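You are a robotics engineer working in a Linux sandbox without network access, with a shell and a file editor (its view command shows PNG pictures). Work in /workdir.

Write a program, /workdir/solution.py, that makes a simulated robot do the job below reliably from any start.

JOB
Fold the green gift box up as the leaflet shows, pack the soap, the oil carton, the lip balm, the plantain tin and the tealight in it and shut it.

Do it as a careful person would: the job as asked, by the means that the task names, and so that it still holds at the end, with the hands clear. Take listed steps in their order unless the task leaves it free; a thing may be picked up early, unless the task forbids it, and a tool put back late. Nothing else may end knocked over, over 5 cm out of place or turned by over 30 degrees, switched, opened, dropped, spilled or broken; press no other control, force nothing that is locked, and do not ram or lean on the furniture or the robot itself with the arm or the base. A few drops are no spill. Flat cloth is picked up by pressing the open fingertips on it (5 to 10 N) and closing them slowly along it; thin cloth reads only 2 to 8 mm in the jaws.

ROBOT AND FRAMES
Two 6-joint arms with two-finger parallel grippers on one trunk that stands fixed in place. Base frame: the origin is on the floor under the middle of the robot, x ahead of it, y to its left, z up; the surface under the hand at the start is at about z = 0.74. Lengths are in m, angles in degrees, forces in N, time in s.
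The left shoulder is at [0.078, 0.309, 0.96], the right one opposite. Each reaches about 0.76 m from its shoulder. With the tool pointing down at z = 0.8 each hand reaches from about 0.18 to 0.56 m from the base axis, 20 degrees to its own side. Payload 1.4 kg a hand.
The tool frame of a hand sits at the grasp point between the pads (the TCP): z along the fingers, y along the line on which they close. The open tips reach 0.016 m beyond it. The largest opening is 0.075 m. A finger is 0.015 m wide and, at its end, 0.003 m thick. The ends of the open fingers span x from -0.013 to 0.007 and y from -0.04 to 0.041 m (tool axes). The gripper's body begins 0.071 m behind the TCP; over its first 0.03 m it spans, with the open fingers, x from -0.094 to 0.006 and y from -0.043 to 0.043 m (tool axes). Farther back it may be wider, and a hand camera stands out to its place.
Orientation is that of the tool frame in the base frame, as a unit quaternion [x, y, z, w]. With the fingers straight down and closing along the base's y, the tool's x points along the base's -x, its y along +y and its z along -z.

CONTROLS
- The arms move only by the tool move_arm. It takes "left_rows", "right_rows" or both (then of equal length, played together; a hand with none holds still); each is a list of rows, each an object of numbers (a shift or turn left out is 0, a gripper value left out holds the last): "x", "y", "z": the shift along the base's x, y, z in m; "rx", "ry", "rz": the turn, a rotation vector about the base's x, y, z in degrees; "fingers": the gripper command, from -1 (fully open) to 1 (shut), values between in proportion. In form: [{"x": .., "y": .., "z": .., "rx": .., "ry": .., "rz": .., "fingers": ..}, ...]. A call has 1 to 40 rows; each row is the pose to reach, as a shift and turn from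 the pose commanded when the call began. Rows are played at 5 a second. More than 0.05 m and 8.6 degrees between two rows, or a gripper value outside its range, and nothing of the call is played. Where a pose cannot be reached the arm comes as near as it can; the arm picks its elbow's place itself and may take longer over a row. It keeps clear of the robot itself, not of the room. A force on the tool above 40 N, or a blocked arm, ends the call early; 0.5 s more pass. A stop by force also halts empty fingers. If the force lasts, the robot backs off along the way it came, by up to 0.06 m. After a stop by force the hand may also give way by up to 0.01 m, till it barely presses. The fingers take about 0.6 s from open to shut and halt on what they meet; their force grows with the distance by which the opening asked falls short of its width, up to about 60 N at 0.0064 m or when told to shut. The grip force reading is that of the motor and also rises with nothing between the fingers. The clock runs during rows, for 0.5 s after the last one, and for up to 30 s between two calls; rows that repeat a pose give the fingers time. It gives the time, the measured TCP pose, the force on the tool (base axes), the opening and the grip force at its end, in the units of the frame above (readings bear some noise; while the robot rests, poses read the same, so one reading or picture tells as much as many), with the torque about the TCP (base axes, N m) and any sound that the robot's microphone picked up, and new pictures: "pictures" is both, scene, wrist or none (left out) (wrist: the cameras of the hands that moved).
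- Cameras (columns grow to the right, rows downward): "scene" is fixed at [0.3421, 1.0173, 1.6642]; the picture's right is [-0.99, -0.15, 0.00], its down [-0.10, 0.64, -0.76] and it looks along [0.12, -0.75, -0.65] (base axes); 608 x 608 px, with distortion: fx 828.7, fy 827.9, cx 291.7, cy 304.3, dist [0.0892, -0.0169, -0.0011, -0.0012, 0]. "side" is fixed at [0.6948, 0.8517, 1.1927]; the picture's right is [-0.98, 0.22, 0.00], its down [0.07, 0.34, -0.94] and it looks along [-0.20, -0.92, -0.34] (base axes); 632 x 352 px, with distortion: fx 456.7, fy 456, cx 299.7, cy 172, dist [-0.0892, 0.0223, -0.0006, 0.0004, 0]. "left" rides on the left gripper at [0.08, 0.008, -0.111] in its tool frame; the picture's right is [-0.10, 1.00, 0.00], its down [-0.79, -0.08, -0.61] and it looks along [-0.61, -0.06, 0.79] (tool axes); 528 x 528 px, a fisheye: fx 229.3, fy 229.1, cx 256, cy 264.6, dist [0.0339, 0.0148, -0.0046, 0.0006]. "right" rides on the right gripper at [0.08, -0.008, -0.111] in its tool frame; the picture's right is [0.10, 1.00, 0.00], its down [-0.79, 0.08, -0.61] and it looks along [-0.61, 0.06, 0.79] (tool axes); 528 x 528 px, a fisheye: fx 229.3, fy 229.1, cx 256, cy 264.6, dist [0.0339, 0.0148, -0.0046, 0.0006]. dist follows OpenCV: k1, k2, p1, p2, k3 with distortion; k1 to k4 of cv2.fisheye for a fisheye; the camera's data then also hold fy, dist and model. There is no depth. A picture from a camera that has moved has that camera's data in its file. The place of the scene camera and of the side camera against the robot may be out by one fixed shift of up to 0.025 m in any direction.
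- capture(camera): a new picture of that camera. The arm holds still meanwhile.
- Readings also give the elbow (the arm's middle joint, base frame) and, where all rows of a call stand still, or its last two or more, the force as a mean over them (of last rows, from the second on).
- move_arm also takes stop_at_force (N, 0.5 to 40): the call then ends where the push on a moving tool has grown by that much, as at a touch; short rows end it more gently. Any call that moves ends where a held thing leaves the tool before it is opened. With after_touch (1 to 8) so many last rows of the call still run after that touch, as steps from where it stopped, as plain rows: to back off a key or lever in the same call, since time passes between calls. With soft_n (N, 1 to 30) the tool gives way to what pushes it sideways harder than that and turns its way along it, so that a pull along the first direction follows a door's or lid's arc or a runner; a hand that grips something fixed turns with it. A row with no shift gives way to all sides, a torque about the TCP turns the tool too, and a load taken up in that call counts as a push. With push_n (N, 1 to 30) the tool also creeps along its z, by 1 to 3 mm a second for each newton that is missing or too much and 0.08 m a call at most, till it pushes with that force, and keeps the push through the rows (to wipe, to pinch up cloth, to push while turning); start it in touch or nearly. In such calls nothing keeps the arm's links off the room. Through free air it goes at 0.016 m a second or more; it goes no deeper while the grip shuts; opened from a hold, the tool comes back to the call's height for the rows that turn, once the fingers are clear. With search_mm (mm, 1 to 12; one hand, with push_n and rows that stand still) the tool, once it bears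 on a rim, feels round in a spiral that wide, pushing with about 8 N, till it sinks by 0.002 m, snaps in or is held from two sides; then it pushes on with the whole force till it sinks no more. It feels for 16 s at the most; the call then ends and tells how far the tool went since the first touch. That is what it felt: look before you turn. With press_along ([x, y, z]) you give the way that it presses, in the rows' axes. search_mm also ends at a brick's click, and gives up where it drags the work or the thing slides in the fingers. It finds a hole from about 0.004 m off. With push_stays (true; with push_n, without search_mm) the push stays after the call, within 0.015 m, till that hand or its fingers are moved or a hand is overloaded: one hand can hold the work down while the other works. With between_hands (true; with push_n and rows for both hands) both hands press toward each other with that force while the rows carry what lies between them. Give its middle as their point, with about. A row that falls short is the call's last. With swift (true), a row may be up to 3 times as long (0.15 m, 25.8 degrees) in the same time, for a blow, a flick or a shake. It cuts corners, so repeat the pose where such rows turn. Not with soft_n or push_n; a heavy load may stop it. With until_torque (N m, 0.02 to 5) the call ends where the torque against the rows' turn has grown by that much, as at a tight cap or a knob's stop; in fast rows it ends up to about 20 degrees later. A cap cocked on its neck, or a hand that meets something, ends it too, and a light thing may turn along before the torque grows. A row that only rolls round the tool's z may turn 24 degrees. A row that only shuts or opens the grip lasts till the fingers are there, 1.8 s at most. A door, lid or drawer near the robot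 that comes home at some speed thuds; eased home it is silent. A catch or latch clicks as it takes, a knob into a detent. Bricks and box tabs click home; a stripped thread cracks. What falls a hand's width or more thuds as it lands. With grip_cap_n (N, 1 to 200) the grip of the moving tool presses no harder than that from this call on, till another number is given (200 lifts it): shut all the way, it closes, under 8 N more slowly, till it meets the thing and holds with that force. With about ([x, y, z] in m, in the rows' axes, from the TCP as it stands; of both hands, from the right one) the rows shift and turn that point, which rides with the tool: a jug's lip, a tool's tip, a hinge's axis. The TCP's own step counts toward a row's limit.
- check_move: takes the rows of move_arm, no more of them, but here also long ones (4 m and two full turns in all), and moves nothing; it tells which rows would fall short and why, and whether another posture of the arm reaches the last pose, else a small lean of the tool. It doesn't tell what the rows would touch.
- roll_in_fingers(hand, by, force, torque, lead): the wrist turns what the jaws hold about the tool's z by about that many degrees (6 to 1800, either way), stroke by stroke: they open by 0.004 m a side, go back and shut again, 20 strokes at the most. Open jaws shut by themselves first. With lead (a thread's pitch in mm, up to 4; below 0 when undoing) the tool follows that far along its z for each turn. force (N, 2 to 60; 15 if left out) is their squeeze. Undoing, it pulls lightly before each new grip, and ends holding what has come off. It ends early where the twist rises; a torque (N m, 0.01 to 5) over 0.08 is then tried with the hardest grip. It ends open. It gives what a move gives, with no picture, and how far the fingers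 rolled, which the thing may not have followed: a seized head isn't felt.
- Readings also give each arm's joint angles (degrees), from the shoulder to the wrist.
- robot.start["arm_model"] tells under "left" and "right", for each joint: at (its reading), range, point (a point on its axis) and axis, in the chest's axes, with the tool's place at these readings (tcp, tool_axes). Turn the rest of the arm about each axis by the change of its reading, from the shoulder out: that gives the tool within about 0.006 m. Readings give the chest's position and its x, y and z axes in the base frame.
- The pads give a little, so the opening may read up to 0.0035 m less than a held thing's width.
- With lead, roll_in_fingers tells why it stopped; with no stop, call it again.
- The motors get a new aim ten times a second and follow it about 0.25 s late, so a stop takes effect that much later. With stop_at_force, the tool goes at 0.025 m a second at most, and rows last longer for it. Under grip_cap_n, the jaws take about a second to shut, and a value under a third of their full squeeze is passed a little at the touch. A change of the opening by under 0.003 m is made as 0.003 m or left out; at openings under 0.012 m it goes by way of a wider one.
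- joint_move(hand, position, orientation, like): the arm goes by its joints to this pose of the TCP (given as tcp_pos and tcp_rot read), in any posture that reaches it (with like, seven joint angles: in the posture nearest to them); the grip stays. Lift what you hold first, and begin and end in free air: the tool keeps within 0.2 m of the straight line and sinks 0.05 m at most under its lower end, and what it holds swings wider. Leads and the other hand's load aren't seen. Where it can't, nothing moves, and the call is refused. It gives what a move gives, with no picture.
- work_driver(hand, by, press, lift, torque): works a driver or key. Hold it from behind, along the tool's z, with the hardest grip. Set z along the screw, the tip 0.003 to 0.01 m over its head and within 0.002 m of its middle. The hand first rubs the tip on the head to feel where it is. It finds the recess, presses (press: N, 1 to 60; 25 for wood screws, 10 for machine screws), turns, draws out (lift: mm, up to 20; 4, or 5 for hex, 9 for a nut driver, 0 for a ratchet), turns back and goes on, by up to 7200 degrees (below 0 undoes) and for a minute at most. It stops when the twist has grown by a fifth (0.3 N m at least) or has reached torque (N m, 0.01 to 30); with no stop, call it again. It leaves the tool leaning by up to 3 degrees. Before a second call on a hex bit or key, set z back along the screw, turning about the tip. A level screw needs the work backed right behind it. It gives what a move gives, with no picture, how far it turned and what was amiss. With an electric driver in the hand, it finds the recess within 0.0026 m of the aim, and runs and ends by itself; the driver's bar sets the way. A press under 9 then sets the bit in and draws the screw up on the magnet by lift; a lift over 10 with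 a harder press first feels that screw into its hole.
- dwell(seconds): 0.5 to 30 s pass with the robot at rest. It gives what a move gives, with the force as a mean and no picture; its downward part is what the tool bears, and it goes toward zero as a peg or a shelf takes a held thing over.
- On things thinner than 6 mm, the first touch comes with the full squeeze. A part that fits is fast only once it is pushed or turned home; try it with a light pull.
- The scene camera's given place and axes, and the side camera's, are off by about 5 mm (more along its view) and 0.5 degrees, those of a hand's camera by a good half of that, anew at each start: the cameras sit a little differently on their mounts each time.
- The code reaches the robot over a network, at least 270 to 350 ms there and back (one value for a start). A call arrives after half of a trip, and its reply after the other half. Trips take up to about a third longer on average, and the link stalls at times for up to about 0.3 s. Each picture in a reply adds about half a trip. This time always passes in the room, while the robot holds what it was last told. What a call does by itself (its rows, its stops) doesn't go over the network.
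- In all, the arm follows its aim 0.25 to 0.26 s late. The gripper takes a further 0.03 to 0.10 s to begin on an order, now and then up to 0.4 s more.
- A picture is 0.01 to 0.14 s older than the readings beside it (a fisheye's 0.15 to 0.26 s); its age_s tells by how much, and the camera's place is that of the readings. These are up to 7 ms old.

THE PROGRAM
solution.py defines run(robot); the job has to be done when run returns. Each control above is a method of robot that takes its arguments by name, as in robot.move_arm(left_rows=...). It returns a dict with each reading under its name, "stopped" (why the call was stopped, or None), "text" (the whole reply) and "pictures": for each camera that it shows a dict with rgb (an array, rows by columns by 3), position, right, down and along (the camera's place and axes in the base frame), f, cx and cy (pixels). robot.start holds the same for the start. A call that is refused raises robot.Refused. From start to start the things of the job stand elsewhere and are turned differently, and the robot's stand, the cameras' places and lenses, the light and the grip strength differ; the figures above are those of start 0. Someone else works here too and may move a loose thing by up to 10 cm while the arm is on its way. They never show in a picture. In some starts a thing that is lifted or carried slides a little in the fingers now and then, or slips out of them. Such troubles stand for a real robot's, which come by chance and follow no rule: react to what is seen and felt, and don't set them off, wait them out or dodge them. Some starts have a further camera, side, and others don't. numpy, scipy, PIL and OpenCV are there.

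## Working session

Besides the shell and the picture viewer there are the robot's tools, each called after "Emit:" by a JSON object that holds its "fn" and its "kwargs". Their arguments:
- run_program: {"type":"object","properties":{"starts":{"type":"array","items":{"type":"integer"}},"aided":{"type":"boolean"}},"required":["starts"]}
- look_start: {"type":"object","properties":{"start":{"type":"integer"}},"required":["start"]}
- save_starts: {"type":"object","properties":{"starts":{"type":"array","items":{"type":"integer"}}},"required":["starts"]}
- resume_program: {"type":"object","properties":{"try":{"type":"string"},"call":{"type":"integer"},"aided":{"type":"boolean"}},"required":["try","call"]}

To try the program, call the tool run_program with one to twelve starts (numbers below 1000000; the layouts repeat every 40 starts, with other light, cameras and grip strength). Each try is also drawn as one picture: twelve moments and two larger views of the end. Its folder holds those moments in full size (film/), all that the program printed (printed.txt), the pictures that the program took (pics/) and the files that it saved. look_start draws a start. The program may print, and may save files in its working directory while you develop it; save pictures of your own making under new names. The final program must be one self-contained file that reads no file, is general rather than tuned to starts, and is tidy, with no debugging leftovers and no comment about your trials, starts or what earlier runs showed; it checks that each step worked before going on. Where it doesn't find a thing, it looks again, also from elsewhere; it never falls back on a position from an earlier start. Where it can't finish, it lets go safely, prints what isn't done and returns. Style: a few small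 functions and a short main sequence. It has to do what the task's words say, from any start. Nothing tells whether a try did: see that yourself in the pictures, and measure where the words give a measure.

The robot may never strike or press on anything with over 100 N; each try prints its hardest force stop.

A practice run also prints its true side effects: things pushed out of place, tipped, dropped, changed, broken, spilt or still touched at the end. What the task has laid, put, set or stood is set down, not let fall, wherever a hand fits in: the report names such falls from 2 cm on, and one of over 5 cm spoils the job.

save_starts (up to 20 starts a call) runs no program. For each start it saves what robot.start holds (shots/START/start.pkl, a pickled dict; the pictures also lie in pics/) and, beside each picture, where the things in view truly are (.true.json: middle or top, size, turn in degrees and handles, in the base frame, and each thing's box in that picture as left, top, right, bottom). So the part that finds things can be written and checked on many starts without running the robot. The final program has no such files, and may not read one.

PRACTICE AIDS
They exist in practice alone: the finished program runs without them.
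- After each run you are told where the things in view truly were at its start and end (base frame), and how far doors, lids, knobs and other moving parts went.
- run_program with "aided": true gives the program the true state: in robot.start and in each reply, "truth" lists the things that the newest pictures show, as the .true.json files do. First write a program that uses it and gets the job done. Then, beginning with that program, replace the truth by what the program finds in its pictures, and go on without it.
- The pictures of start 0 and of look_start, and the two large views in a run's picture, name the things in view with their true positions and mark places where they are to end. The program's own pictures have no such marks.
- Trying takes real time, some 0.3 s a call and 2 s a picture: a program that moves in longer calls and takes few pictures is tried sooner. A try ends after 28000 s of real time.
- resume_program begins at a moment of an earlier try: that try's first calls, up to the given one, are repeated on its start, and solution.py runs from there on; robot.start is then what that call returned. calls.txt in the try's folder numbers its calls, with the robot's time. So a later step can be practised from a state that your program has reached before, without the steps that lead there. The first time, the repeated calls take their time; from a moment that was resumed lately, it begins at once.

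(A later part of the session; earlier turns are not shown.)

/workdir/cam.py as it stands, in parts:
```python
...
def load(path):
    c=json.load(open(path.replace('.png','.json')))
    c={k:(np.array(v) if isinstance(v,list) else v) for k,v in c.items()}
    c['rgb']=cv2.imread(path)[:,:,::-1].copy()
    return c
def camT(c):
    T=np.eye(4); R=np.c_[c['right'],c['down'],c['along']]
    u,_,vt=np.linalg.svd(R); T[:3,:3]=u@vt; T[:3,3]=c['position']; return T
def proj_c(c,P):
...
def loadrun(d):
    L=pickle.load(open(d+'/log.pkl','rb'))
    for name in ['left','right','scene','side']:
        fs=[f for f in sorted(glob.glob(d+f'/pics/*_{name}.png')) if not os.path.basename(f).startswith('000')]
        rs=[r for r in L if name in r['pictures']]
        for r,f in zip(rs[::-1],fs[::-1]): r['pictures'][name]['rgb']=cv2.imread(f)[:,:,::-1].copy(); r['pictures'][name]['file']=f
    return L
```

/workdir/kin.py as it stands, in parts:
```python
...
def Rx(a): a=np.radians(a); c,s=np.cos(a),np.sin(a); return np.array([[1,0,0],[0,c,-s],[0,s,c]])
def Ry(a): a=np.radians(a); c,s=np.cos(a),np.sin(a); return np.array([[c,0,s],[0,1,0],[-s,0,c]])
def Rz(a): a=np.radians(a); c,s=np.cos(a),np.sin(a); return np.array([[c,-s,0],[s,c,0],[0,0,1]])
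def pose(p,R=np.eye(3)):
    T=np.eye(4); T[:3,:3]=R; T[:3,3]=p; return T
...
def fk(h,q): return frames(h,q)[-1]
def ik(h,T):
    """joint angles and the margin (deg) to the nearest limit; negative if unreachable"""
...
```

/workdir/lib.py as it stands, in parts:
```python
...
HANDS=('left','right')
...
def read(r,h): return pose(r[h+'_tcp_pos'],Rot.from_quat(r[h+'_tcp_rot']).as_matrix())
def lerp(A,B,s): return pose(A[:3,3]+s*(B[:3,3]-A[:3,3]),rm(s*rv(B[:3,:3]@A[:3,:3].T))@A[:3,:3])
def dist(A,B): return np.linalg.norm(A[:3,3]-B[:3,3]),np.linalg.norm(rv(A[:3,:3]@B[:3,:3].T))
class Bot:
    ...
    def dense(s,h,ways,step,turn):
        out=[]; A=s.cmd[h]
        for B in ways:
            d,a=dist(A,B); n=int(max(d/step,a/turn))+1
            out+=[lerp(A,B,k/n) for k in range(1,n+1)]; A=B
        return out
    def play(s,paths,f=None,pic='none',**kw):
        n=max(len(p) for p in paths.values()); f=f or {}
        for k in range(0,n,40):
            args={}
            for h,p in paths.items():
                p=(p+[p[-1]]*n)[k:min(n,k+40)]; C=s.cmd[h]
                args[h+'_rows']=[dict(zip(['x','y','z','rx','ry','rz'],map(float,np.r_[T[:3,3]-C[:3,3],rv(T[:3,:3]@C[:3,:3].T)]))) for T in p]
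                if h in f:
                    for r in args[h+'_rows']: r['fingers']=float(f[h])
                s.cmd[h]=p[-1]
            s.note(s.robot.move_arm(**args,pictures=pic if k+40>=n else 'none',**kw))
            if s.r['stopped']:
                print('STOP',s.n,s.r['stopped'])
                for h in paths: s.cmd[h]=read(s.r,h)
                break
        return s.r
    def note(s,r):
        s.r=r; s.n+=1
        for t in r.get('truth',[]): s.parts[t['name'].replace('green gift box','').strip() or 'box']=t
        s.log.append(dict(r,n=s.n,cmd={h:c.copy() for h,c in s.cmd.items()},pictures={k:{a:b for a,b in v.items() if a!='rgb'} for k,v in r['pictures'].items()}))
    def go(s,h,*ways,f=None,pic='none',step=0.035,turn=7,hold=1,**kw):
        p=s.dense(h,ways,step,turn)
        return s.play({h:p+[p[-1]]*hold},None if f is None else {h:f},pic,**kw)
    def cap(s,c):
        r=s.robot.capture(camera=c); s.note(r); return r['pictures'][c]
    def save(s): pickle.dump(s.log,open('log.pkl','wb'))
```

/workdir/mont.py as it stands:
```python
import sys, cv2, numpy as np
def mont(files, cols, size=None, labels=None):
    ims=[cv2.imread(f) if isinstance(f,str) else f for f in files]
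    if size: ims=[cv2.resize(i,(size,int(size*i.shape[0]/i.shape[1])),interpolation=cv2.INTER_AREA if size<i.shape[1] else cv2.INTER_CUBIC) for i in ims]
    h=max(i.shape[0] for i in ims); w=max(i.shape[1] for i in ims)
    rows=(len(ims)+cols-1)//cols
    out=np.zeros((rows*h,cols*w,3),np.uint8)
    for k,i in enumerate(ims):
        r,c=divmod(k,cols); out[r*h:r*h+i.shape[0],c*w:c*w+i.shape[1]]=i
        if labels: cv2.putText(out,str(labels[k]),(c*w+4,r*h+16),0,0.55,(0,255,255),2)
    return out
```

```bash
cd /workdir; cat > box.py <<'E'
import numpy as np, cv2
from scipy.ndimage import map_coordinates
from kin import *
from cam import camT, proj, proj_c
CARD=0.0028; TABLE=0.74
def _both(half): return half+[(-u,v) for u,v in half[::-1]]
# name: parent, point on crease, crease axis, outline (mm in the flat blank)
PANELS={'floor':(None,(0,0),(1,0),_both([(101.5,66.5),(101.5,-66.5)])),
 'front':('floor',(0,66.5),(1,0),_both([(100.3,115.5),(100.3,66.5)])),
 'top':('front',(0,115.5),(1,0),_both([(97.5,122.4),(97.5,115.5)])),
 'inner':('top',(0,122.4),(1,0),_both([(37,169.5),(38,172.5),(71,172.5),(72,169.5),(94.6,169.5),(97.5,122.4)])),
 'back':('floor',(0,-66.5),(-1,0),_both([(100.3,-66.5),(100.3,-115.7)])),
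 'lid':('back',(0,-115.7),(-1,0),_both([(97,-115.7),(97,-238.6)])),
 'flap':('lid',(0,-238.6),(-1,0),_both([(90.5,-238.6),(79.8,-276)]))}
for g,n in ((1,'+'),(-1,'-')):
    m=lambda pts:[(g*u,v) for u,v in pts][::g]
    PANELS['side'+n]=('floor',(g*101.5,0),(0,-g),m([(101.5,63.2),(149.1,63.2),(149.1,-63.2),(101.5,-63.2)]))
    PANELS['fear'+n]=('side'+n,(0,63.2),(1,0),m([(103,123.3),(137.7,123.3),(147.3,103),(147.4,63.2),(103,63.2)]))
    PANELS['bear'+n]=('side'+n,(0,-63.2),(-1,0),m([(103,-63.2),(147.4,-63.2),(147.3,-97),(138,-117.1),(103,-117.1)]))
    PANELS['wing'+n]=('lid',(g*97,0),(0,-g),m([(97,-119.8),(110.6,-125.8),(120.8,-136.4),(130.4,-151.7),(136.9,-167),(136.9,-213),(97,-229)]))
NAMES=list(PANELS)
TRUE={'front wall':'front','wall top':'top','inner wall':'inner','back wall':'back','lid':'lid','lid flap':'flap'}
for s,n in (('left','+'),('right','-')): TRUE.update({s+' side':'side'+n,s+' front ear':'fear'+n,s+' back ear':'bear'+n,s+' lid wing':'wing'+n})
def panel_poses(ang):
    out={'floor':np.eye(4)}
    for n,(par,p,a,_) in PANELS.items():
        if par:
            t=ang.get(n,0.); R=Rx(t*a[0]) if a[0] else Ry(t*a[1]); c=np.array([p[0]/1e3,p[1]/1e3,CARD/2])
            out[n]=out[par]@pose(c-R@c,R)
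    return out
def _samples(step=4.):
    P,N,I=[],[],[]
    for k,(_,_,_,poly) in enumerate(PANELS.values()):
        poly=np.array(poly,float)
        for a,b in zip(poly,np.roll(poly,-1,0)):
            l=np.linalg.norm(b-a); m=int(l/step) if l>8 else 0
            for s in (np.arange(m)+.5)/max(m,1): P.append([*(a+s*(b-a))/1e3,0]); N.append([(a-b)[1]/l,(b-a)[0]/l,0]); I.append(k)
    return np.array(P),np.array(N),np.array(I)
EP,EN,EI=_samples()
def place(Ts,I,P): return np.einsum('nij,nj->ni',Ts[I,:3,:3],P)+Ts[I,:3,3]
def stack(C,ang):
    pp=panel_poses(ang); return C@np.array([pp[n] for n in NAMES])
def hidden(Ts,X,skip=None):
    """points X (camera frame) that some panel hides; panels in Ts are given in the camera frame"""
    out=np.zeros(len(X),bool)
    for k,n in enumerate(NAMES):
        Ti=np.linalg.inv(Ts[k]); o=Ti[:3,3]; d=X@Ti[:3,:3].T
        t=(CARD/2-o[2])/np.where(abs(d[:,2])<1e-9,1e-9,d[:,2]); q=(o[:2]+t[:,None]*d[:,:2])*1e3
        poly=cv2.convexHull(np.float32(PANELS[n][3]),clockwise=False)[:,0]; e=np.roll(poly,-1,0)-poly
        ins=((e[:,0]*(q[:,None,1]-poly[:,1])-e[:,1]*(q[:,None,0]-poly[:,0]))>=0).all(1)&(t>0)&(t<1)
        out|=ins if skip is None else ins&(skip!=k)
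    return out
def rim(c,Ts,outline=True):
    """model edge points on the silhouette: panel coords, panel index, pixel, outward normal"""
    X=place(Ts,EI,EP); up=Ts[EI,:3,2]; Nw=np.einsum('nij,nj->ni',Ts[EI,:3,:3],EN)
    top=((X*Nw).sum(1)*(X*up).sum(1))<0
    P=EP+top[:,None]*[0,0,CARD]; X=place(Ts,EI,P); uv=proj_c(c,X)
    tn=proj_c(c,X+np.cross(up,Nw)*1e-4)-uv; n=np.c_[tn[:,1],-tn[:,0]]; n/=np.linalg.norm(n,axis=1)[:,None]+1e-12
    side=np.cross(np.cross(up,Nw),X); side/=np.linalg.norm(side,axis=1)[:,None]
    side*=np.sign((side*(Nw+np.where(top,1,-1)[:,None]*up)).sum(1))[:,None]
    n*=np.sign(((proj_c(c,X+side*1e-4)-uv)*n).sum(1))[:,None]
    h,w=c['rgb'].shape[:2]; r=np.linalg.norm(X,axis=1)
    ok=(uv>5).all(1)&(uv[:,0]<w-5)&(uv[:,1]<h-5)&(X[:,2]>0.42*r)
    off=side*(3.5*r/c['f'])[:,None]
    ok&=~hidden(Ts,(X+off)*9)&~hidden(Ts,(X+off*.4)*9) if outline else ~hidden(Ts,X*.985,EI)
    return P[ok],EI[ok],uv[ok],n[ok]
def prep(c):
    if 'green' not in c:
        f=cv2.GaussianBlur(c['rgb'].astype(np.float32),(0,0),0.7)
        c['green']=(f[...,1]-f[...,0])/(f[...,1]+f[...,0]+20); c['value']=f.max(-1)
    return c
def edges(c,uv,n,R):
    s=np.arange(-R-2.5,R+2.6,.5); Q=uv[:,None]+s[None,:,None]*n[:,None]
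    G,V=(map_coordinates(c[k],[Q[...,1],Q[...,0]],order=1) for k in ('green','value'))
    cr=(G[:,4:-6]>0.02)&(G[:,5:-5]<=0.02)&(G[:,10:]<-0.05)&(G[:,:-10]>0.08)&(V[:,10:]>45)
    k=np.argmin(np.where(cr,abs(s[4:-6]),999),1); i=np.arange(len(k)); ok=cr[i,k]; k=k+4
    return ok,uv+(s[k]+.5*(G[i,k]-0.02)/(G[i,k]-G[i,k+1]+1e-9))[:,None]*n
def fit(views,x0,cov,radii=(20,12,7,4,3,2)):
    """views: (picture, function from the parameters to the panels' poses in its camera frame)"""
    x=x0.copy(); W=np.linalg.inv(cov); sd=np.sqrt(np.diag(cov))
    for R in radii:
        obs=[]
        for c,f in views:
            P,I,uv,n=rim(prep(c),f(x)); ok,E=edges(c,uv,n,R); obs.append((c,f,P[ok],I[ok],E[ok],n[ok],len(ok)))
        res=lambda x:np.concatenate([((proj_c(c,place(f(x),I,P))-E)*n).sum(1) for c,f,P,I,E,n,_ in obs])
        r=res(x); J=np.array([(res(x+np.eye(len(x))[k]*sd[k]*1e-3)-r)/(sd[k]*1e-3) for k in range(len(x))]).T
        dx=np.zeros(len(x)); sc=max(R/4,.5)
        for _ in range(5):
            w=1/(1+((r+J@dx)/sc)**2)/(3*sc)**2; H=J.T@(J*w[:,None])+W
            dx=-np.linalg.solve(H,J.T@(w*r)+W@(x-x0))
        x=x+dx
    r=res(x)
    return x,np.linalg.inv(H),int((abs(r)<1).sum()),sum(o[-1] for o in obs)
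def draw(c,Ts,scale=1):
    im=cv2.resize(c['rgb'][:,:,::-1],None,fx=scale,fy=scale,interpolation=cv2.INTER_CUBIC)
    for o,col in ((False,(255,0,255)),(True,(0,0,255))):
        for p in rim(c,Ts,o)[2]: cv2.circle(im,tuple(np.round(((p+.5)*scale-.5)*8).astype(int).tolist()),6,col,-1,cv2.LINE_AA,3)
    return im
E
python3 - <<'E'
from box import *; from cam import *; from lib import *; import time
L=loadrun('runs/004_start3'); B=pose([0.4774,0.001,0.74],Rz(-8.37))
for r in L[:20:3]:
    for h,c in r['pictures'].items():
        Tr=read(r,h); M=np.linalg.inv(Tr)@camT(c); q=ik(h,Tr)[0]
        f=lambda x:stack(np.linalg.inv(fk(h,q+x)@M)@B,{})
        t=time.time(); x,cov,n,m=fit([(c,f)],np.zeros(6),np.eye(6)*9); print(h,x.round(1),n,m,time.time()-t)
E
```

```text
right [-0.5  0.1 -0.5  1.6  0.3  2.4] 214 287 0.1381690502166748
right [-0.4  0.1 -0.8  1.2  0.6  2.5] 232 309 0.18080615997314453
right [-0.4  1.1 -2.2  1.5  0.5  2.7] 302 359 0.18252944946289062
left [-2.2  2.7 -3.7  4.8 -1.3 -2.6] 275 353 0.2292184829711914
left [-2.   3.1 -3.3  5.  -1.6 -2.9] 248 352 0.18094873428344727
left [-2.2  2.5 -3.9  4.3 -1.4 -2.4] 250 340 0.15651845932006836
```

```bash
cd /workdir; cat >> lib.py <<'E'
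from box import *
import cam
BAND=np.array([0.45,1.3,0.9,0.65,0.55,0.7])
TIP=0.016
_log=[]
def say(*a):
    open('log.txt','a').write(' '.join(str(x) for x in a)+'\n')
class Arm(Bot):
    def __init__(s,robot):
        super().__init__(robot)
        s.delta={h:np.zeros(6) for h in HANDS}; s.ff={h:np.zeros(6) for h in HANDS}; s.goal={h:s.cmd[h] for h in HANDS}
        s.mount={h:np.zeros(3) for h in HANDS}; s.ang={}; s.B=np.eye(4); s.truth(s.r)
    def truth(s,r):
        pts=[]
        for t in r.get('truth',[]):
            n=t['name'].replace('green gift box','').strip()
            if n in TRUE: s.ang[TRUE[n]]=t['now']
            if n=='': s.box=t; s.B=pose([*t['centre'][:2],TABLE],Rz(t['yaw']-180))
    def note(s,r): super().note(r); s.truth(r)
    def q(s,h): return ik(h,read(s.r,h))[0]
    def now(s,h): return fk(h,s.q(h)+s.delta[h])
    def look(s,h,c=None):
        c=c or s.cap(h); Tr=read(s.r,h); M=np.linalg.inv(Tr)@camT(c); M[:3,3]+=s.mount[h]; q=s.q(h)
        f=lambda x:stack(np.linalg.inv(fk(h,q+x)@M)@s.B,s.ang)
        first=not s.delta[h].any()
        x,cov,n,m=fit([(c,f)],s.delta[h],np.eye(6)*(9 if first else .5),(25,20,12,7,4,3,2) if first else (10,6,4,3,2))
        s.delta[h]=x; say('look',h,x.round(1),n,m); cv2.imwrite(f'look{s.n:03d}_{h}.png',draw(c,f(x)))
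    def plan(s,h,ways,step=0.03,turn=6,comp=1):
        out=[]; A=s.goal[h]; qp=ik(h,A)[0]; worst=99
        for Bn in ways:
            d,a=dist(A,Bn); n=int(max(d/step,a/turn))+1
            for k in range(1,n+1):
                q,m=ik(h,lerp(A,Bn,k/n)); worst=min(worst,m); dq=q-qp; qp=q
                s.ff[h]=np.clip(s.ff[h]+dq*6,-BAND,BAND)*comp
                out.append(fk(h,q-s.delta[h]+s.ff[h]))
            A=Bn
        if worst<3: say('margin',h,worst)
        s.goal[h]=A
        return s.dense(h,out,0.048,8.3)
    def move(s,h,*ways,f=None,pic='none',step=0.03,turn=6,hold=1,**kw):
        p=s.plan(h,ways,step,turn)
        s.play({h:p+[p[-1]]*hold},None if f is None else {h:f},pic,**kw)
        if pic=='wrist': s.look(h,s.r['pictures'][h])
    def settle(s,h,n=3,tol=0.0012):
        for _ in range(n):
            e=ik(h,s.goal[h])[0]-s.delta[h]-s.q(h); err=(s.now(h)@[0,0,TIP,1]-s.goal[h]@[0,0,TIP,1])[:3]
            qc=ik(h,s.cmd[h])[0]; say(' settle',h,(err*1e3).round(1),'e',e.round(1),'lead',(qc-s.q(h)).round(1))
            if np.linalg.norm(err)<tol: break
            lead=qc-s.q(h); new=np.where(abs(e)>0.08,e+np.sign(e)*np.maximum(BAND*.9,lead*np.sign(e)),lead)
            s.ff[h]=np.clip(new-e,-BAND,BAND); s.go(h,fk(h,s.q(h)+new),hold=1)
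    def at(s,p,R,tip=(0,0,TIP)):
        return s.B@pose(np.array(p)-R@tip,R)
    def tip(s,h,tip=(0,0,TIP)): return ((np.linalg.inv(s.B)@s.now(h)@[*tip,1])[:3]*1e3).round(1)
    def tell(s,h,tag='',tip=(0,0,TIP)):
        say(s.n,tag,h[0],'tip',s.tip(h,tip),'F',np.round(s.r[h+'_ft_force'],1),'w',s.r[h+'_width'],'box',s.box['centre'],s.box['yaw'],s.box['tilt'],{k:v for k,v in s.ang.items() if abs(v)>0.5})
E
sed -i "s/print('STOP',s.n,s.r\['stopped'\])/say('STOP',s.n,s.r['stopped'])/" lib.py
cat > solution.py <<'E'
import sys; sys.path.insert(0,'/workdir')
from lib import *
def run(robot):
    b=Arm(robot); b.mount['left']=np.array([0.0028,0,0.0021])
    try: exp(b)
    finally: b.save()
def exp(b):
    RL=Rx(-40)@D; RR=Ry(-35)@Rz(90)@D; lo=(0,0.0375,TIP)
    b.move('right',b.at([-0.16,-0.02,0.06],RR,lo),f=-1,pic='wrist')
    b.move('left',b.at([0.0,0.04,0.05],RL),f=1,pic='wrist')
    b.move('left',b.at([0.0,0.04,0.012],RL),step=0.01); b.settle('left')
    b.move('left',b.at([0.0,0.04,-0.02],RL),step=0.01); b.tell('left','press')
    b.move('right',b.at([-0.162,-0.02,0.012],RR,lo),step=0.01,pic='wrist'); b.settle('right',4)
    b.move('right',b.at([-0.162,-0.02,-0.004],RR,lo),step=0.004,pic='wrist'); b.tell('right','down',lo)
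    for u in (-0.152,-0.146,-0.14,-0.134):
        b.move('right',b.at([u,-0.02,-0.003],RR,lo),step=0.003); b.tell('right','slide',lo)
    b.cap('right'); b.cap('scene')
    arc=lambda a,r=0.036:b.at([-0.1015-r*np.cos(np.radians(a))-0.0015*np.sin(np.radians(a)),-0.02,r*np.sin(np.radians(a))],RR,lo)
    for a in (15,30,45,60):
        b.move('right',arc(a),step=0.004); b.tell('right',f'arc{a}',lo)
    b.cap('right'); b.cap('scene')
E
```

```text
(no output)
```

Emit:
{"fn": "run_program", "kwargs": {"starts": [3], "aided": true}}

```text
start 3: the program ran to its end; ended at 41 s after 24 calls; force stops 0; side effects: gift box is still touched; picture: runs/005_start3/film.png
truly, at the start (base frame, m): green gift box middle [0.477, 0.001, 0.741], turned 172.0 degrees; soap middle [0.408, 0.374, 0.75], turned 77.0 degrees; green gift box inside top [0.477, -0.001, 0.743], turned 172.0 degrees; oil carton middle [0.396, -0.38, 0.751], turned -65.0 degrees; lip balm middle [0.394, -0.317, 0.751], turned -94.0 degrees; plantain tin middle [0.339, 0.295, 0.749], turned -113.0 degrees; tealight middle [0.486, 0.3, 0.748], turned -102.0 degrees; green gift box right back ear middle [0.34, -0.071, 0.741], turned to 0.0 degrees (shut 90.0, open 0.0); green gift box right lid wing middle [0.337, -0.161, 0.741], turned to 0.0 degrees (shut 90.0, open 0.0); green gift box right side middle [0.353, 0.019, 0.741], turned to 0.0 degrees (shut 90.0, open 0.0); green gift box back wall middle [0.464, -0.089, 0.741], turned to -0.0 degrees (shut 90.0, open 0.0); green gift box right front ear middle [0.366, 0.11, 0.741], turned to -0.0 degrees (shut 90.0, open 0.0); green gift box lid middle [0.452, -0.175, 0.741], turned to -0.0 degrees (shut 90.0, open 0.0);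 green gift box lid flap middle [0.44, -0.255, 0.741], turned to 0.0 degrees (shut 90.0, open 0.0); green gift box front wall middle [0.491, 0.091, 0.741], turned to -0.0 degrees (shut 90.0, open 0.0); green gift box wall top middle [0.495, 0.119, 0.741], turned to -0.0 degrees (shut 90.0, open 0.0)
truly, at the end (base frame, m): green gift box middle [0.481, -0.002, 0.741], turned 172.0 degrees; soap middle [0.408, 0.374, 0.75], turned 77.0 degrees; green gift box inside top [0.48, -0.003, 0.743], turned 172.0 degrees; oil carton middle [0.396, -0.38, 0.751], turned -65.0 degrees; lip balm middle [0.394, -0.317, 0.751], turned -94.0 degrees; plantain tin middle [0.339, 0.295, 0.749], turned -113.0 degrees; tealight middle [0.486, 0.3, 0.748], turned -102.0 degrees; green gift box front wall middle [0.493, 0.089, 0.742], turned to 0.0 degrees (shut 90.0, open 0.0); green gift box right side middle [0.356, 0.016, 0.741], turned to 0.0 degrees (shut 90.0, open 0.0); green gift box wall top middle [0.497, 0.116, 0.742], turned to -0.0 degrees (shut 90.0, open 0.0); green gift box right back ear middle [0.343, -0.074, 0.742], turned to 0.0 degrees (shut 90.0, open 0.0); green gift box inner wall middle [0.5, 0.144, 0.742], turned to -0.0 degrees (shut 90.0, open 0.0); green gift box right front ear middle [0.368, 0.107, 0.742], turned to 0.0 degrees (shut 90.0, open 0.0); green gift box left front ear middle [0.618, 0.073, 0.742], turned to 0.0 degrees (shut 90.0, open 0.0); green gift box left side middle [0.606, -0.019, 0.742], turned to 0.0 degrees (shut 90.0, open 0.0); green gift box back wall middle [0.468, -0.092, 0.741], turned to -0.0 degrees (shut 90.0, open 0.0)
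truly, parts that move: green gift box right back ear turns from 90 (shut) to 0 (open) degrees: 0 at the start, 0 to 0 on the way, 0 at the end; green gift box right lid wing turns from 90 (shut) to 0 (open) degrees: 0 at the start, 0 to 0 on the way, 0 at the end; green gift box right side turns from 90 (shut) to 0 (open) degrees: 0 at the start, 0 to 0 on the way, 0 at the end; green gift box back wall turns from 90 (shut) to 0 (open) degrees: -0 at the start, -0 to -0 on the way, -0 at the end; green gift box right front ear turns from 90 (shut) to 0 (open) degrees: -0 at the start, -0 to -0 on the way, 0 at the end; green gift box lid turns from 90 (shut) to 0 (open) degrees: -0 at the start, -0 to -0 on the way, -0 at the end; green gift box lid flap turns from 90 (shut) to 0 (open) degrees: 0 at the start, 0 to 0 on the way, 0 at the end; green gift box front wall turns from 90 (shut) to 0 (open) degrees: -0 at the start, -0 to -0 on the way, 0 at the end
```

```bash
cd /workdir; cat $(ls -d runs/* | tail -1)/log.txt
```

```text
look right [-0.7 -0.3  0.4  1.4  0.2  2.8] 249 297
look left [-1.9  3.1 -5.3  5.4 -1.1 -2.1] 244 343
 settle left [-1.8 -2.2  2.2] e [-0.1  0.   0.1 -0.3  0.7  0.1] lead [ 0.3  1.3  1.  -1.   0.1  0.8]
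 settle left [-0.6  1.2 -1.5] e [ 0.2  0.  -0.6  0.5  0.3 -0.2] lead [-0.2  1.3  0.4 -0.5  0.8  0.5]
 settle left [-1.9 -0.8 -1.6] e [-0.1 -0.1 -0.3  0.1  0.1  0. ] lead [ 0.3  1.2 -1.1  0.7  1.  -0.6]
7 press l tip [ 0.2 40.7 -1. ] F [-11.2   4.2   8.7] w 0.0 box [0.478, 0.0, 0.741] 172.0 0 {}
look right [-0.9 -0.3  0.2  0.9  0.5  1.8] 198 268
 settle right [ 2.6 -0.2 -0.6] e [ 0.1 -0.2 -0.1  0.7 -0.3  1.1] lead [ 0.4  1.1  0.6 -0.5  0.5 -0.1]
 settle right [ 0.3 -1.2 -0.5] e [ 0.1 -0.1 -0.1  0.  -0.1  0.1] lead [ 0.5 -1.2  0.5  0.6 -0.6  0.7]
 settle right [-0.7 -1.1 -0.8] e [-0.  -0.1 -0.  -0.2 -0.  -0.2] lead [ 0.4 -1.3 -0.8  0.4 -0.7  0.5]
 settle right [-0.6 -0.9 -0.5] e [-0.1 -0.1  0.  -0.2 -0.1 -0.1] lead [ 0.3 -1.4 -0.8 -0.8 -0.8 -0.7]
look right [-0.8 -0.4  0.3  0.6  0.6  1.7] 191 265
12 down r tip [-162.5  -19.3    4.3] F [-1.4 -0.5  8.7] w 0.0748 box [0.478, 0.0, 0.741] 172.0 0 {}
13 slide r tip [-158.9  -21.     4.7] F [-8.1 -6.6  8.8] w 0.0751 box [0.478, 0.0, 0.741] 172.0 0 {}
14 slide r tip [-158.6  -21.     4.8] F [-10.2  -6.5   9.2] w 0.0751 box [0.478, 0.0, 0.741] 172.0 0 {}
15 slide r tip [-157.   -20.7    4.5] F [-10.4  -6.3  10.5] w 0.0751 box [0.478, 0.0, 0.741] 172.0 0 {}
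16 slide r tip [-152.4  -18.7    4.5] F [-11.7  -5.4  11.6] w 0.0751 box [0.478, 0.0, 0.741] 172.0 0 {}
19 arc15 r tip [-146.2  -15.7    6.8] F [ 0.4  1.2 -3.1] w 0.0751 box [0.478, -0.001, 0.741] 172.0 0 {}
20 arc30 r tip [-139.8  -19.7   13.6] F [-0.8 -0.5 -4.6] w 0.0751 box [0.48, -0.002, 0.741] 172.0 0 {}
21 arc45 r tip [-132.3  -19.9   21. ] F [-0.7  0.1 -4.6] w 0.0751 box [0.48, -0.002, 0.741] 172.0 0 {}
22 arc60 r tip [-124.1  -19.2   27. ] F [-2.  -2.  -4.4] w 0.0751 box [0.48, -0.002, 0.741] 172.0 0 {}
```

```bash
cd /workdir; d=$(ls -d runs/* | tail -1); ls $d $d/pics | tr '\n' ' '; python3 - <<E
from mont import *; import glob
d='$d/'
f=sorted(glob.glob(d+'look*right*'))[-1]; p=sorted(glob.glob(d+'pics/*right.png')); s=sorted(glob.glob(d+'pics/*scene.png'))
cv2.imwrite('v/a.png',mont([f,cv2.imread(p[-2])[150:350,80:280],cv2.imread(s[-2])[100:450,200:550]],3,528))
E
```

```text
runs/005_start3: calls.txt film film.png log.pkl log.txt look001_right.png look002_left.png look008_right.png look012_right.png pics printed.txt solution.py  runs/005_start3/pics: 000_left.json 000_left.png 000_right.json 000_right.png 000_scene.json 000_scene.png 000_side.json 000_side.png 001_right.json 001_right.png 002_left.json 002_left.png 010_right.json 010_right.png 015_right.json 015_right.png 021_right.json 021_right.png 023_scene.json 023_scene.png 029_right.json 029_right.png 030_scene.json 030_scene.png 
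```

View /workdir/v/a.png

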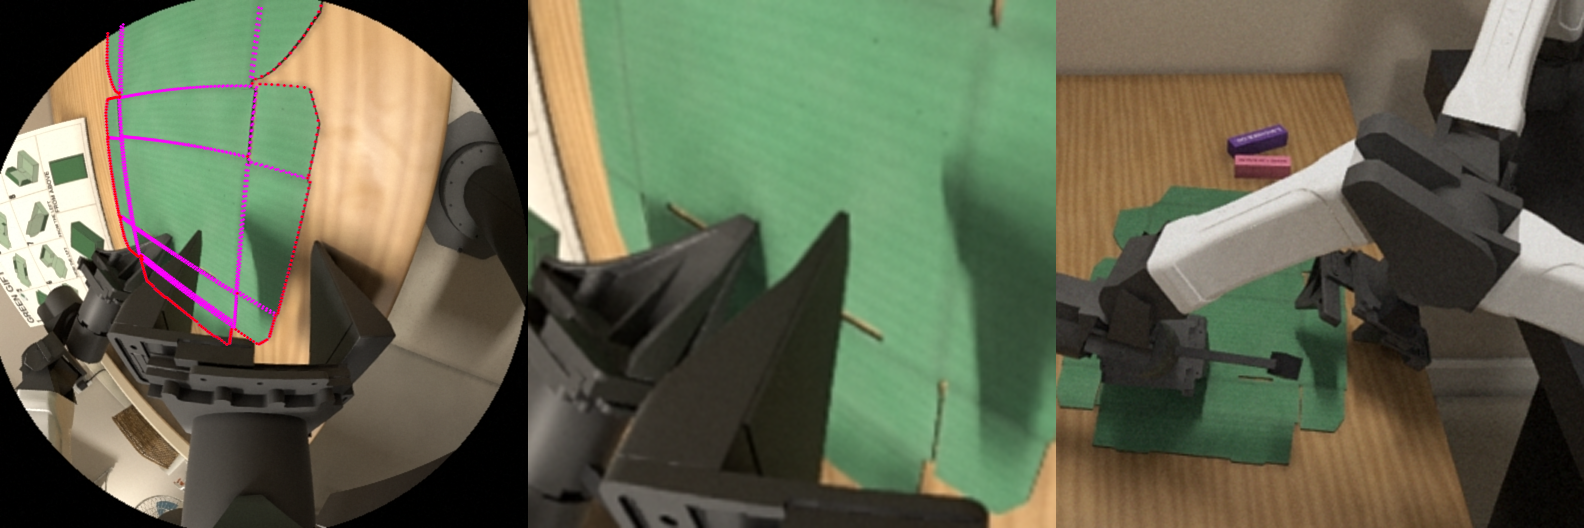

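```bash
cd /workdir; cat >> lib.py <<'E'
import copy, glob
KEEP=('cmd','delta','ff','goal','mount','ang','B','n','box')
def _snap(fn):
    def g(s,*a,**k):
        out=fn(s,*a,**k); s.snaps[s.n]=(s.r['time'],s.r['left_tcp_pos'],s.r['right_tcp_pos'],copy.deepcopy({k:getattr(s,k) for k in KEEP})); return out
    return g
for _n in ('move','settle','look','cap','go'): setattr(Arm,_n,_snap(getattr(Arm,_n)))
def start(robot,exp):
    b=Arm(robot); b.snaps={}; b.mount['left']=np.array([0.0028,0,0.0021])
    if robot.start['time']>0:
        for f in sorted(glob.glob('/workdir/runs/*/snaps.pkl'))[::-1]:
            S=pickle.load(open(f,'rb')); hit=[v for v in S.values() if v[0]==robot.start['time'] and np.allclose(v[1],robot.start['left_tcp_pos'],atol=3e-4) and np.allclose(v[2],robot.start['right_tcp_pos'],atol=3e-4)]
            if hit: b.__dict__.update(hit[-1][3]); say('resumed',f,b.n); break
        else: raise Exception('no snapshot')
    try: exp(b)
    finally: b.save(); pickle.dump(b.snaps,open('snaps.pkl','wb'))
E
cat > solution.py <<'E'
import sys; sys.path.insert(0,'/workdir')
from lib import *
def run(robot): start(robot,exp)
def exp(b):
    RL=Rx(-40)@D; RR=Ry(-25)@Rz(90)@D; lo=(0,0.0375,TIP)
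    b.move('right',b.at([-0.16,-0.02,0.06],RR,lo),f=-1,pic='wrist')
    b.move('left',b.at([0.0,0.04,0.05],RL),f=1,pic='wrist')
    b.move('left',b.at([0.0,0.04,-0.035],RL),step=0.01); b.tell('left','press')
    b.move('right',b.at([-0.158,-0.02,0.012],RR,lo),step=0.01,pic='wrist')
    b.move('right',b.at([-0.156,-0.02,-0.001],RR,lo),step=0.004,pic='wrist'); b.tell('right','down',lo)
    for u in (-0.146,-0.138,-0.130,-0.122):
        b.move('right',b.at([u,-0.02,-0.001],RR,lo),step=0.003); b.tell('right','slide',lo)
    b.cap('right')
    for z in (0.004,0.008,0.012,0.018,0.024):
        b.move('right',b.at([-0.122,-0.02,z],RR,lo),step=0.002); b.tell('right','lift',lo)
    b.cap('right')
E
cat > last.sh <<'E'
cd /workdir; d=$(ls -d runs/* | tail -1); echo $d; cat $d/log.txt | cut -c1-${1:-230}
E
chmod +x last.sh
```

```text
(no output)
```

Emit:
{"fn": "run_program", "kwargs": {"starts": [3], "aided": true}}

```text
start 3: the program crashed; ended at 24 s after 10 calls; force stops 0; side effects: gift box is still touched; gift box right side is still touched; picture: runs/006_start3/film.png
truly, at the start (base frame, m): green gift box middle [0.477, 0.001, 0.741], turned 172.0 degrees; soap middle [0.408, 0.374, 0.75], turned 77.0 degrees; green gift box inside top [0.477, -0.001, 0.743], turned 172.0 degrees; oil carton middle [0.396, -0.38, 0.751], turned -65.0 degrees; lip balm middle [0.394, -0.317, 0.751], turned -94.0 degrees; plantain tin middle [0.339, 0.295, 0.749], turned -113.0 degrees; tealight middle [0.486, 0.3, 0.748], turned -102.0 degrees; green gift box right back ear middle [0.34, -0.071, 0.741], turned to 0.0 degrees (shut 90.0, open 0.0); green gift box right lid wing middle [0.337, -0.161, 0.741], turned to 0.0 degrees (shut 90.0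, open 0.0); green gift box right side middle [0.353, 0.019, 0.741], turned to 0.0 degrees (shut 90.0, open 0.0); green gift box back wall middle [0.464, -0.089, 0.741], turned to -0.0 degrees (shut 90.0, open 0.0); green gift box right front ear middle [0.366, 0.11, 0.741], turned to -0.0 degrees (shut 90.0, open 0.0); green gift box lid middle [0.452, -0.175, 0.741], turned to -0.0 degrees (shut 90.0, open 0.0); green gift box lid flap middle [0.44, -0.255, 0.741], turned to 0.0 degrees (shut 90.0, open 0.0); green gift box front wall middle [0.491, 0.091, 0.741], turned to -0.0 degrees (shut 90.0, open 0.0); green gift box wall top middle [0.495, 0.119, 0.741], turned to -0.0 degrees (shut 90.0, open 0.0)
truly, at the end (base frame, m): green gift box middle [0.485, -0.01, 0.741], turned 172.0 degrees; soap middle [0.408, 0.374, 0.75], turned 77.0 degrees; green gift box inside top [0.485, -0.011, 0.743], turned 172.0 degrees; oil carton middle [0.396, -0.38, 0.751], turned -65.0 degrees; lip balm middle [0.394, -0.317, 0.751], turned -94.0 degrees; plantain tin middle [0.339, 0.295, 0.749], turned -113.0 degrees; tealight middle [0.486, 0.3, 0.748], turned -102.0 degrees; green gift box right side middle [0.36, 0.008, 0.741], turned to -0.0 degrees (shut 90.0, open 0.0); green gift box front wall middle [0.498, 0.081, 0.742], turned to 0.0 degrees (shut 90.0, open 0.0); green gift box wall top middle [0.502, 0.108, 0.742], turned to -0.0 degrees (shut 90.0, open 0.0); green gift box right back ear middle [0.348, -0.082, 0.742], turned to 0.1 degrees (shut 90.0, open 0.0); green gift box inner wall middle [0.505, 0.135, 0.742], turned to -0.0 degrees (shut 90.0, open 0.0); green gift box right front ear middle [0.373, 0.099, 0.742], turned to 0.0 degrees (shut 90.0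, open 0.0); green gift box left front ear middle [0.623, 0.065, 0.742], turned to 0.0 degrees (shut 90.0, open 0.0); green gift box left side middle [0.61, -0.027, 0.742], turned to 0.2 degrees (shut 90.0, open 0.0); green gift box back wall middle [0.473, -0.1, 0.741], turned to 0.0 degrees (shut 90.0, open 0.0)
truly, parts that move: green gift box right back ear turns from 90 (shut) to 0 (open) degrees: 0 at the start, 0 to 0.1 on the way, 0.1 at the end; green gift box right lid wing turns from 90 (shut) to 0 (open) degrees: 0 at the start, 0 to 0 on the way, 0 at the end; green gift box right side turns from 90 (shut) to 0 (open) degrees: 0 at the start, 0 to 0 on the way, -0 at the end; green gift box back wall turns from 90 (shut) to 0 (open) degrees: -0 at the start, -0 to -0 on the way, 0 at the end; green gift box right front ear turns from 90 (shut) to 0 (open) degrees: -0 at the start, -0 to -0 on the way, 0 at the end; green gift box lid turns from 90 (shut) to 0 (open) degrees: -0 at the start, -0 to -0 on the way, -0 at the end; green gift box lid flap turns from 90 (shut) to 0 (open) degrees: 0 at the start, 0 to 0 on the way, 0 at the end; green gift box front wall turns from 90 (shut) to 0 (open) degrees: -0 at the start, -0 to -0 on the way, 0 at the end
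Traceback (most recent call last):
  File "solution.py", line 3, in run
    def run(robot): start(robot,exp)
                    ~~~~~^^^^^^^^^^^
  File "/workdir/lib.py", line 115, in start
    try: exp(b)
         ~~~^^^
  File "solution.py", line 13, in exp
    b.cap('right')
    ~~~~~^^^^^^^^^
  File "/workdir/lib.py", line 105, in g
    out=fn(s,*a,**k); s.snaps[s.n]=(s.r['time'],s.r['left_tcp_pos'],s.r['right_tcp_pos'],copy.deepcopy({k:getattr(s,k) for k in KEEP})); return out
                                    ~~~^^^^^^^^
KeyError: 'time'
```

```bash
/workdir/last.sh
```

```text
runs/006_start3
look right [-0.7 -0.1  0.   1.5  0.4  2.8] 242 283
look left [-1.9  3.1 -5.4  5.5 -1.1 -2.2] 244 340
3 press l tip [-3.3 37.7 -1.9] F [-10.1   3.8  11.7] w 0.0 box [0.481, -0.007, 0.741] 171.0 0 {}
look right [-0.3  0.2 -0.6  1.5  0.8  2.7] 178 259
look right [-0.4  0.2 -0.7  1.5  0.8  2.7] 166 259
5 down r tip [-156.2  -21.     3.7] F [-1.5  1.1  6.2] w 0.0751 box [0.481, -0.008, 0.741] 171.0 0 {}
6 slide r tip [-155.1  -21.3    3.5] F [-7.9 -6.8  7.1] w 0.0751 box [0.481, -0.008, 0.741] 171.0 0 {}
7 slide r tip [-153.9  -21.3    3.5] F [-9.3 -5.6  7.6] w 0.0751 box [0.481, -0.008, 0.741] 171.0 0 {}
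8 slide r tip [-148.4  -20.8    3.3] F [-8.9 -5.1  7. ] w 0.0751 box [0.481, -0.008, 0.741] 171.0 0 {}
9 slide r tip [-147.4  -18.6    3.6] F [-11.   -5.3   7.7] w 0.0751 box [0.485, -0.01, 0.741] 172.0 0 {}
```

```bash
cd /workdir; python3 - <<'E'
s=open('lib.py').read()
s=s.replace("        s.r=r; s.n+=1\n","        s.r={**s.r,**r}; r=s.r; s.n+=1\n")
open('lib.py','w').write(s)
E
cat > solution.py <<'E'
import sys; sys.path.insert(0,'/workdir')
from lib import *
def run(robot): start(robot,exp)
def exp(b):
    RL=Rx(-40)@D; RR=Ry(-25)@Rz(90)@D; lo=(0,0.0375,TIP)
    b.cap('right')
    for z in (0.003,0.006,0.009,0.012,0.018,0.024):
        b.move('right',b.at([-0.13,-0.02,z],RR,lo),step=0.002); b.tell('right','lift',lo)
    b.cap('right')
E
```

```text
(no output)
```

Emit:
{"fn": "resume_program", "kwargs": {"try": "runs/006_start3", "call": 9, "aided": true}}

```text
start 3: the program ran to its end; ended at 35 s after 8 calls; force stops 0; side effects: gift box is still touched; picture: runs/007_start3/film.png
truly, at the start (base frame, m): green gift box middle [0.477, 0.001, 0.741], turned 172.0 degrees; soap middle [0.408, 0.374, 0.75], turned 77.0 degrees; green gift box inside top [0.477, -0.001, 0.743], turned 172.0 degrees; oil carton middle [0.396, -0.38, 0.751], turned -65.0 degrees; lip balm middle [0.394, -0.317, 0.751], turned -94.0 degrees; plantain tin middle [0.339, 0.295, 0.749], turned -113.0 degrees; tealight middle [0.486, 0.3, 0.748], turned -102.0 degrees; green gift box right back ear middle [0.34, -0.071, 0.741], turned to 0.0 degrees (shut 90.0, open 0.0); green gift box right lid wing middle [0.337, -0.161, 0.741], turned to 0.0 degrees (shut 90.0, open 0.0); green gift box right side middle [0.353, 0.019, 0.741], turned to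 0.0 degrees (shut 90.0, open 0.0); green gift box back wall middle [0.464, -0.089, 0.741], turned to -0.0 degrees (shut 90.0, open 0.0); green gift box right front ear middle [0.366, 0.11, 0.741], turned to -0.0 degrees (shut 90.0, open 0.0); green gift box lid middle [0.452, -0.175, 0.741], turned to -0.0 degrees (shut 90.0, open 0.0); green gift box lid flap middle [0.44, -0.255, 0.741], turned to 0.0 degrees (shut 90.0, open 0.0); green gift box front wall middle [0.491, 0.091, 0.741], turned to -0.0 degrees (shut 90.0, open 0.0); green gift box wall top middle [0.495, 0.119, 0.741], turned to -0.0 degrees (shut 90.0, open 0.0)
truly, at the end (base frame, m): green gift box middle [0.493, -0.013, 0.741], turned 175.0 degrees; soap middle [0.408, 0.374, 0.75], turned 77.0 degrees; green gift box inside top [0.493, -0.015, 0.743], turned 175.0 degrees; oil carton middle [0.396, -0.38, 0.751], turned -65.0 degrees; lip balm middle [0.394, -0.317, 0.751], turned -94.0 degrees; plantain tin middle [0.339, 0.295, 0.749], turned -113.0 degrees; tealight middle [0.486, 0.3, 0.748], turned -102.0 degrees; green gift box front wall middle [0.501, 0.078, 0.742], turned to 0.0 degrees (shut 90.0, open 0.0); green gift box right side middle [0.368, -0.003, 0.742], turned to 1.0 degrees (shut 90.0, open 0.0); green gift box wall top middle [0.503, 0.106, 0.742], turned to -0.0 degrees (shut 90.0, open 0.0); green gift box right back ear middle [0.36, -0.093, 0.742], turned to 0.1 degrees (shut 90.0, open 0.0); green gift box inner wall middle [0.505, 0.133, 0.742], turned to -0.0 degrees (shut 90.0, open 0.0); green gift box right front ear middle [0.375, 0.089, 0.742], turned to 0.0 degrees (shut 90.0, open 0.0); green gift box back wall middle [0.486, -0.104, 0.741], turned to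 0.0 degrees (shut 90.0, open 0.0); green gift box left front ear middle [0.627, 0.069, 0.742], turned to 0.0 degrees (shut 90.0, open 0.0); green gift box left side middle [0.619, -0.024, 0.742], turned to 0.2 degrees (shut 90.0, open 0.0)
truly, parts that move: green gift box right back ear turns from 90 (shut) to 0 (open) degrees: 0 at the start, 0 to 0.1 on the way, 0.1 at the end; green gift box right lid wing turns from 90 (shut) to 0 (open) degrees: 0 at the start, 0 to 0 on the way, 0 at the end; green gift box right side turns from 90 (shut) to 0 (open) degrees: 0 at the start, 0 to 1 on the way, 1 at the end; green gift box back wall turns from 90 (shut) to 0 (open) degrees: -0 at the start, -0 to -0 on the way, 0 at the end; green gift box right front ear turns from 90 (shut) to 0 (open) degrees: -0 at the start, -0 to -0 on the way, 0 at the end; green gift box lid turns from 90 (shut) to 0 (open) degrees: -0 at the start, -0 to -0 on the way, -0 at the end; green gift box lid flap turns from 90 (shut) to 0 (open) degrees: 0 at the start, 0 to 0 on the way, 0 at the end; green gift box front wall turns from 90 (shut) to 0 (open) degrees: -0 at the start, -0 to -0 on the way, 0 at the end
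```

```bash
/workdir/last.sh
```

```text
runs/007_start3
resumed /workdir/runs/006_start3/snaps.pkl 9
11 lift r tip [-148.   -18.4    4.5] F [1.7 8.3 0.7] w 0.0751 box [0.486, -0.01, 0.741] 172.0 0 {}
12 lift r tip [-147.3  -17.9    4.9] F [-4.2 -1.4 -3.4] w 0.0751 box [0.488, -0.011, 0.741] 173.0 0 {}
13 lift r tip [-147.4  -17.5    4.9] F [ 1.5  8.7 -1.4] w 0.0751 box [0.49, -0.012, 0.741] 174.0 0 {}
14 lift r tip [-146.8  -18.1    4.8] F [ 2.6  8.6 -3. ] w 0.0751 box [0.492, -0.013, 0.741] 175.0 0 {}
15 lift r tip [-135.5  -21.1   14.1] F [ 4.1  5.9 -2.6] w 0.0751 box [0.493, -0.013, 0.741] 175.0 0 {'side-': 1.0}
16 lift r tip [-134.1  -20.    20.8] F [-0.4  0.1 -4.4] w 0.0751 box [0.493, -0.013, 0.741] 175.0 0 {'side-': 1.0}
```

```bash
cd /workdir; cat > solution.py <<'E'
import sys; sys.path.insert(0,'/workdir')
from lib import *
def run(robot): start(robot,exp)
def exp(b):
    RL=Rx(-25)@D; lo=(0,0.0375,TIP); RR=Ry(-25)@Rz(90)@D
    b.move('right',b.at([-0.16,-0.02,0.06],RR,lo),f=-1,pic='wrist')
    b.move('left',b.at([0.02,0.04,0.05],RL),f=1,pic='wrist')
    b.move('left',b.at([0.02,0.04,0.0],RL),b.at([0.02,0.05,-0.06],RL),step=0.01); b.tell('left','press')
    for al in (10,22):
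        RR=Ry(-al)@Rz(90)@D; lo=(0,0.0375*(1 if al>15 else 1),TIP)
        b.move('right',b.at([-0.155,-0.02,0.012],RR,lo),step=0.01,pic='wrist'); b.settle('right',2)
        b.move('right',b.at([-0.152,-0.02,0.0],RR,lo),step=0.004); b.tell('right','down',lo)
        b.move('right',b.at([-0.115,-0.02,-0.002],RR,lo),step=0.005,pic='wrist'); b.tell('right','push',lo)
        B=b.B.copy(); at=lambda p:B@pose(np.array(p)-RR@lo,RR)
        b.move('right',at([-0.112,-0.02,0.02]),step=0.005); b.tell('right','lift',lo)
        b.move('right',at([-0.105,-0.02,0.03]),step=0.005); b.tell('right','lift',lo)
        b.cap('right')
        b.move('right',at([-0.17,-0.02,0.03]),step=0.01); b.tell('right','away',lo)
        if b.ang['side-']>5: break
E
```

```text
(no output)
```

Emit:
{"fn": "run_program", "kwargs": {"starts": [3], "aided": true}}

```text
start 3: the program ran to its end; ended at 43 s after 21 calls; force stops 0; side effects: gift box is still touched; picture: runs/008_start3/film.png
truly, at the start (base frame, m): green gift box middle [0.477, 0.001, 0.741], turned 172.0 degrees; soap middle [0.408, 0.374, 0.75], turned 77.0 degrees; green gift box inside top [0.477, -0.001, 0.743], turned 172.0 degrees; oil carton middle [0.396, -0.38, 0.751], turned -65.0 degrees; lip balm middle [0.394, -0.317, 0.751], turned -94.0 degrees; plantain tin middle [0.339, 0.295, 0.749], turned -113.0 degrees; tealight middle [0.486, 0.3, 0.748], turned -102.0 degrees; green gift box right back ear middle [0.34, -0.071, 0.741], turned to 0.0 degrees (shut 90.0, open 0.0); green gift box right lid wing middle [0.337, -0.161, 0.741], turned to 0.0 degrees (shut 90.0, open 0.0); green gift box right side middle [0.353, 0.019, 0.741], turned to 0.0 degrees (shut 90.0, open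 0.0); green gift box back wall middle [0.464, -0.089, 0.741], turned to -0.0 degrees (shut 90.0, open 0.0); green gift box right front ear middle [0.366, 0.11, 0.741], turned to -0.0 degrees (shut 90.0, open 0.0); green gift box lid middle [0.452, -0.175, 0.741], turned to -0.0 degrees (shut 90.0, open 0.0); green gift box lid flap middle [0.44, -0.255, 0.741], turned to 0.0 degrees (shut 90.0, open 0.0); green gift box front wall middle [0.491, 0.091, 0.741], turned to -0.0 degrees (shut 90.0, open 0.0); green gift box wall top middle [0.495, 0.119, 0.741], turned to -0.0 degrees (shut 90.0, open 0.0)
truly, at the end (base frame, m): green gift box middle [0.487, -0.007, 0.741], turned 175.0 degrees; soap middle [0.408, 0.374, 0.75], turned 77.0 degrees; green gift box inside top [0.487, -0.009, 0.743], turned 175.0 degrees; oil carton middle [0.396, -0.38, 0.751], turned -65.0 degrees; lip balm middle [0.394, -0.317, 0.751], turned -94.0 degrees; plantain tin middle [0.339, 0.295, 0.749], turned -113.0 degrees; tealight middle [0.486, 0.3, 0.748], turned -102.0 degrees; green gift box front wall middle [0.496, 0.084, 0.742], turned to 0.0 degrees (shut 90.0, open 0.0); green gift box wall top middle [0.499, 0.111, 0.742], turned to -0.0 degrees (shut 90.0, open 0.0); green gift box right side middle [0.362, 0.005, 0.741], turned to 0.0 degrees (shut 90.0, open 0.0); green gift box inner wall middle [0.501, 0.139, 0.742], turned to -0.0 degrees (shut 90.0, open 0.0); green gift box right back ear middle [0.353, -0.086, 0.742], turned to 0.0 degrees (shut 90.0, open 0.0); green gift box left front ear middle [0.621, 0.073, 0.742], turned to 0.0 degrees (shut 90.0, open 0.0); green gift box left side middle [0.613, -0.019, 0.742], turned to 0.0 degrees (shut 90.0, open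 0.0); green gift box right front ear middle [0.371, 0.097, 0.742], turned to 0.0 degrees (shut 90.0, open 0.0); green gift box back wall middle [0.479, -0.098, 0.741], turned to -0.0 degrees (shut 90.0, open 0.0)
truly, parts that move: green gift box right back ear turns from 90 (shut) to 0 (open) degrees: 0 at the start, 0 to 0 on the way, 0 at the end; green gift box right lid wing turns from 90 (shut) to 0 (open) degrees: 0 at the start, 0 to 0 on the way, 0 at the end; green gift box right side turns from 90 (shut) to 0 (open) degrees: 0 at the start, 0 to 0 on the way, 0 at the end; green gift box back wall turns from 90 (shut) to 0 (open) degrees: -0 at the start, -0 to -0 on the way, -0 at the end; green gift box right front ear turns from 90 (shut) to 0 (open) degrees: -0 at the start, -0 to -0 on the way, 0 at the end; green gift box lid turns from 90 (shut) to 0 (open) degrees: -0 at the start, -0 to -0 on the way, -0 at the end; green gift box lid flap turns from 90 (shut) to 0 (open) degrees: 0 at the start, 0 to 0 on the way, 0 at the end; green gift box front wall turns from 90 (shut) to 0 (open) degrees: -0 at the start, -0 to -0 on the way, 0 at the end
```

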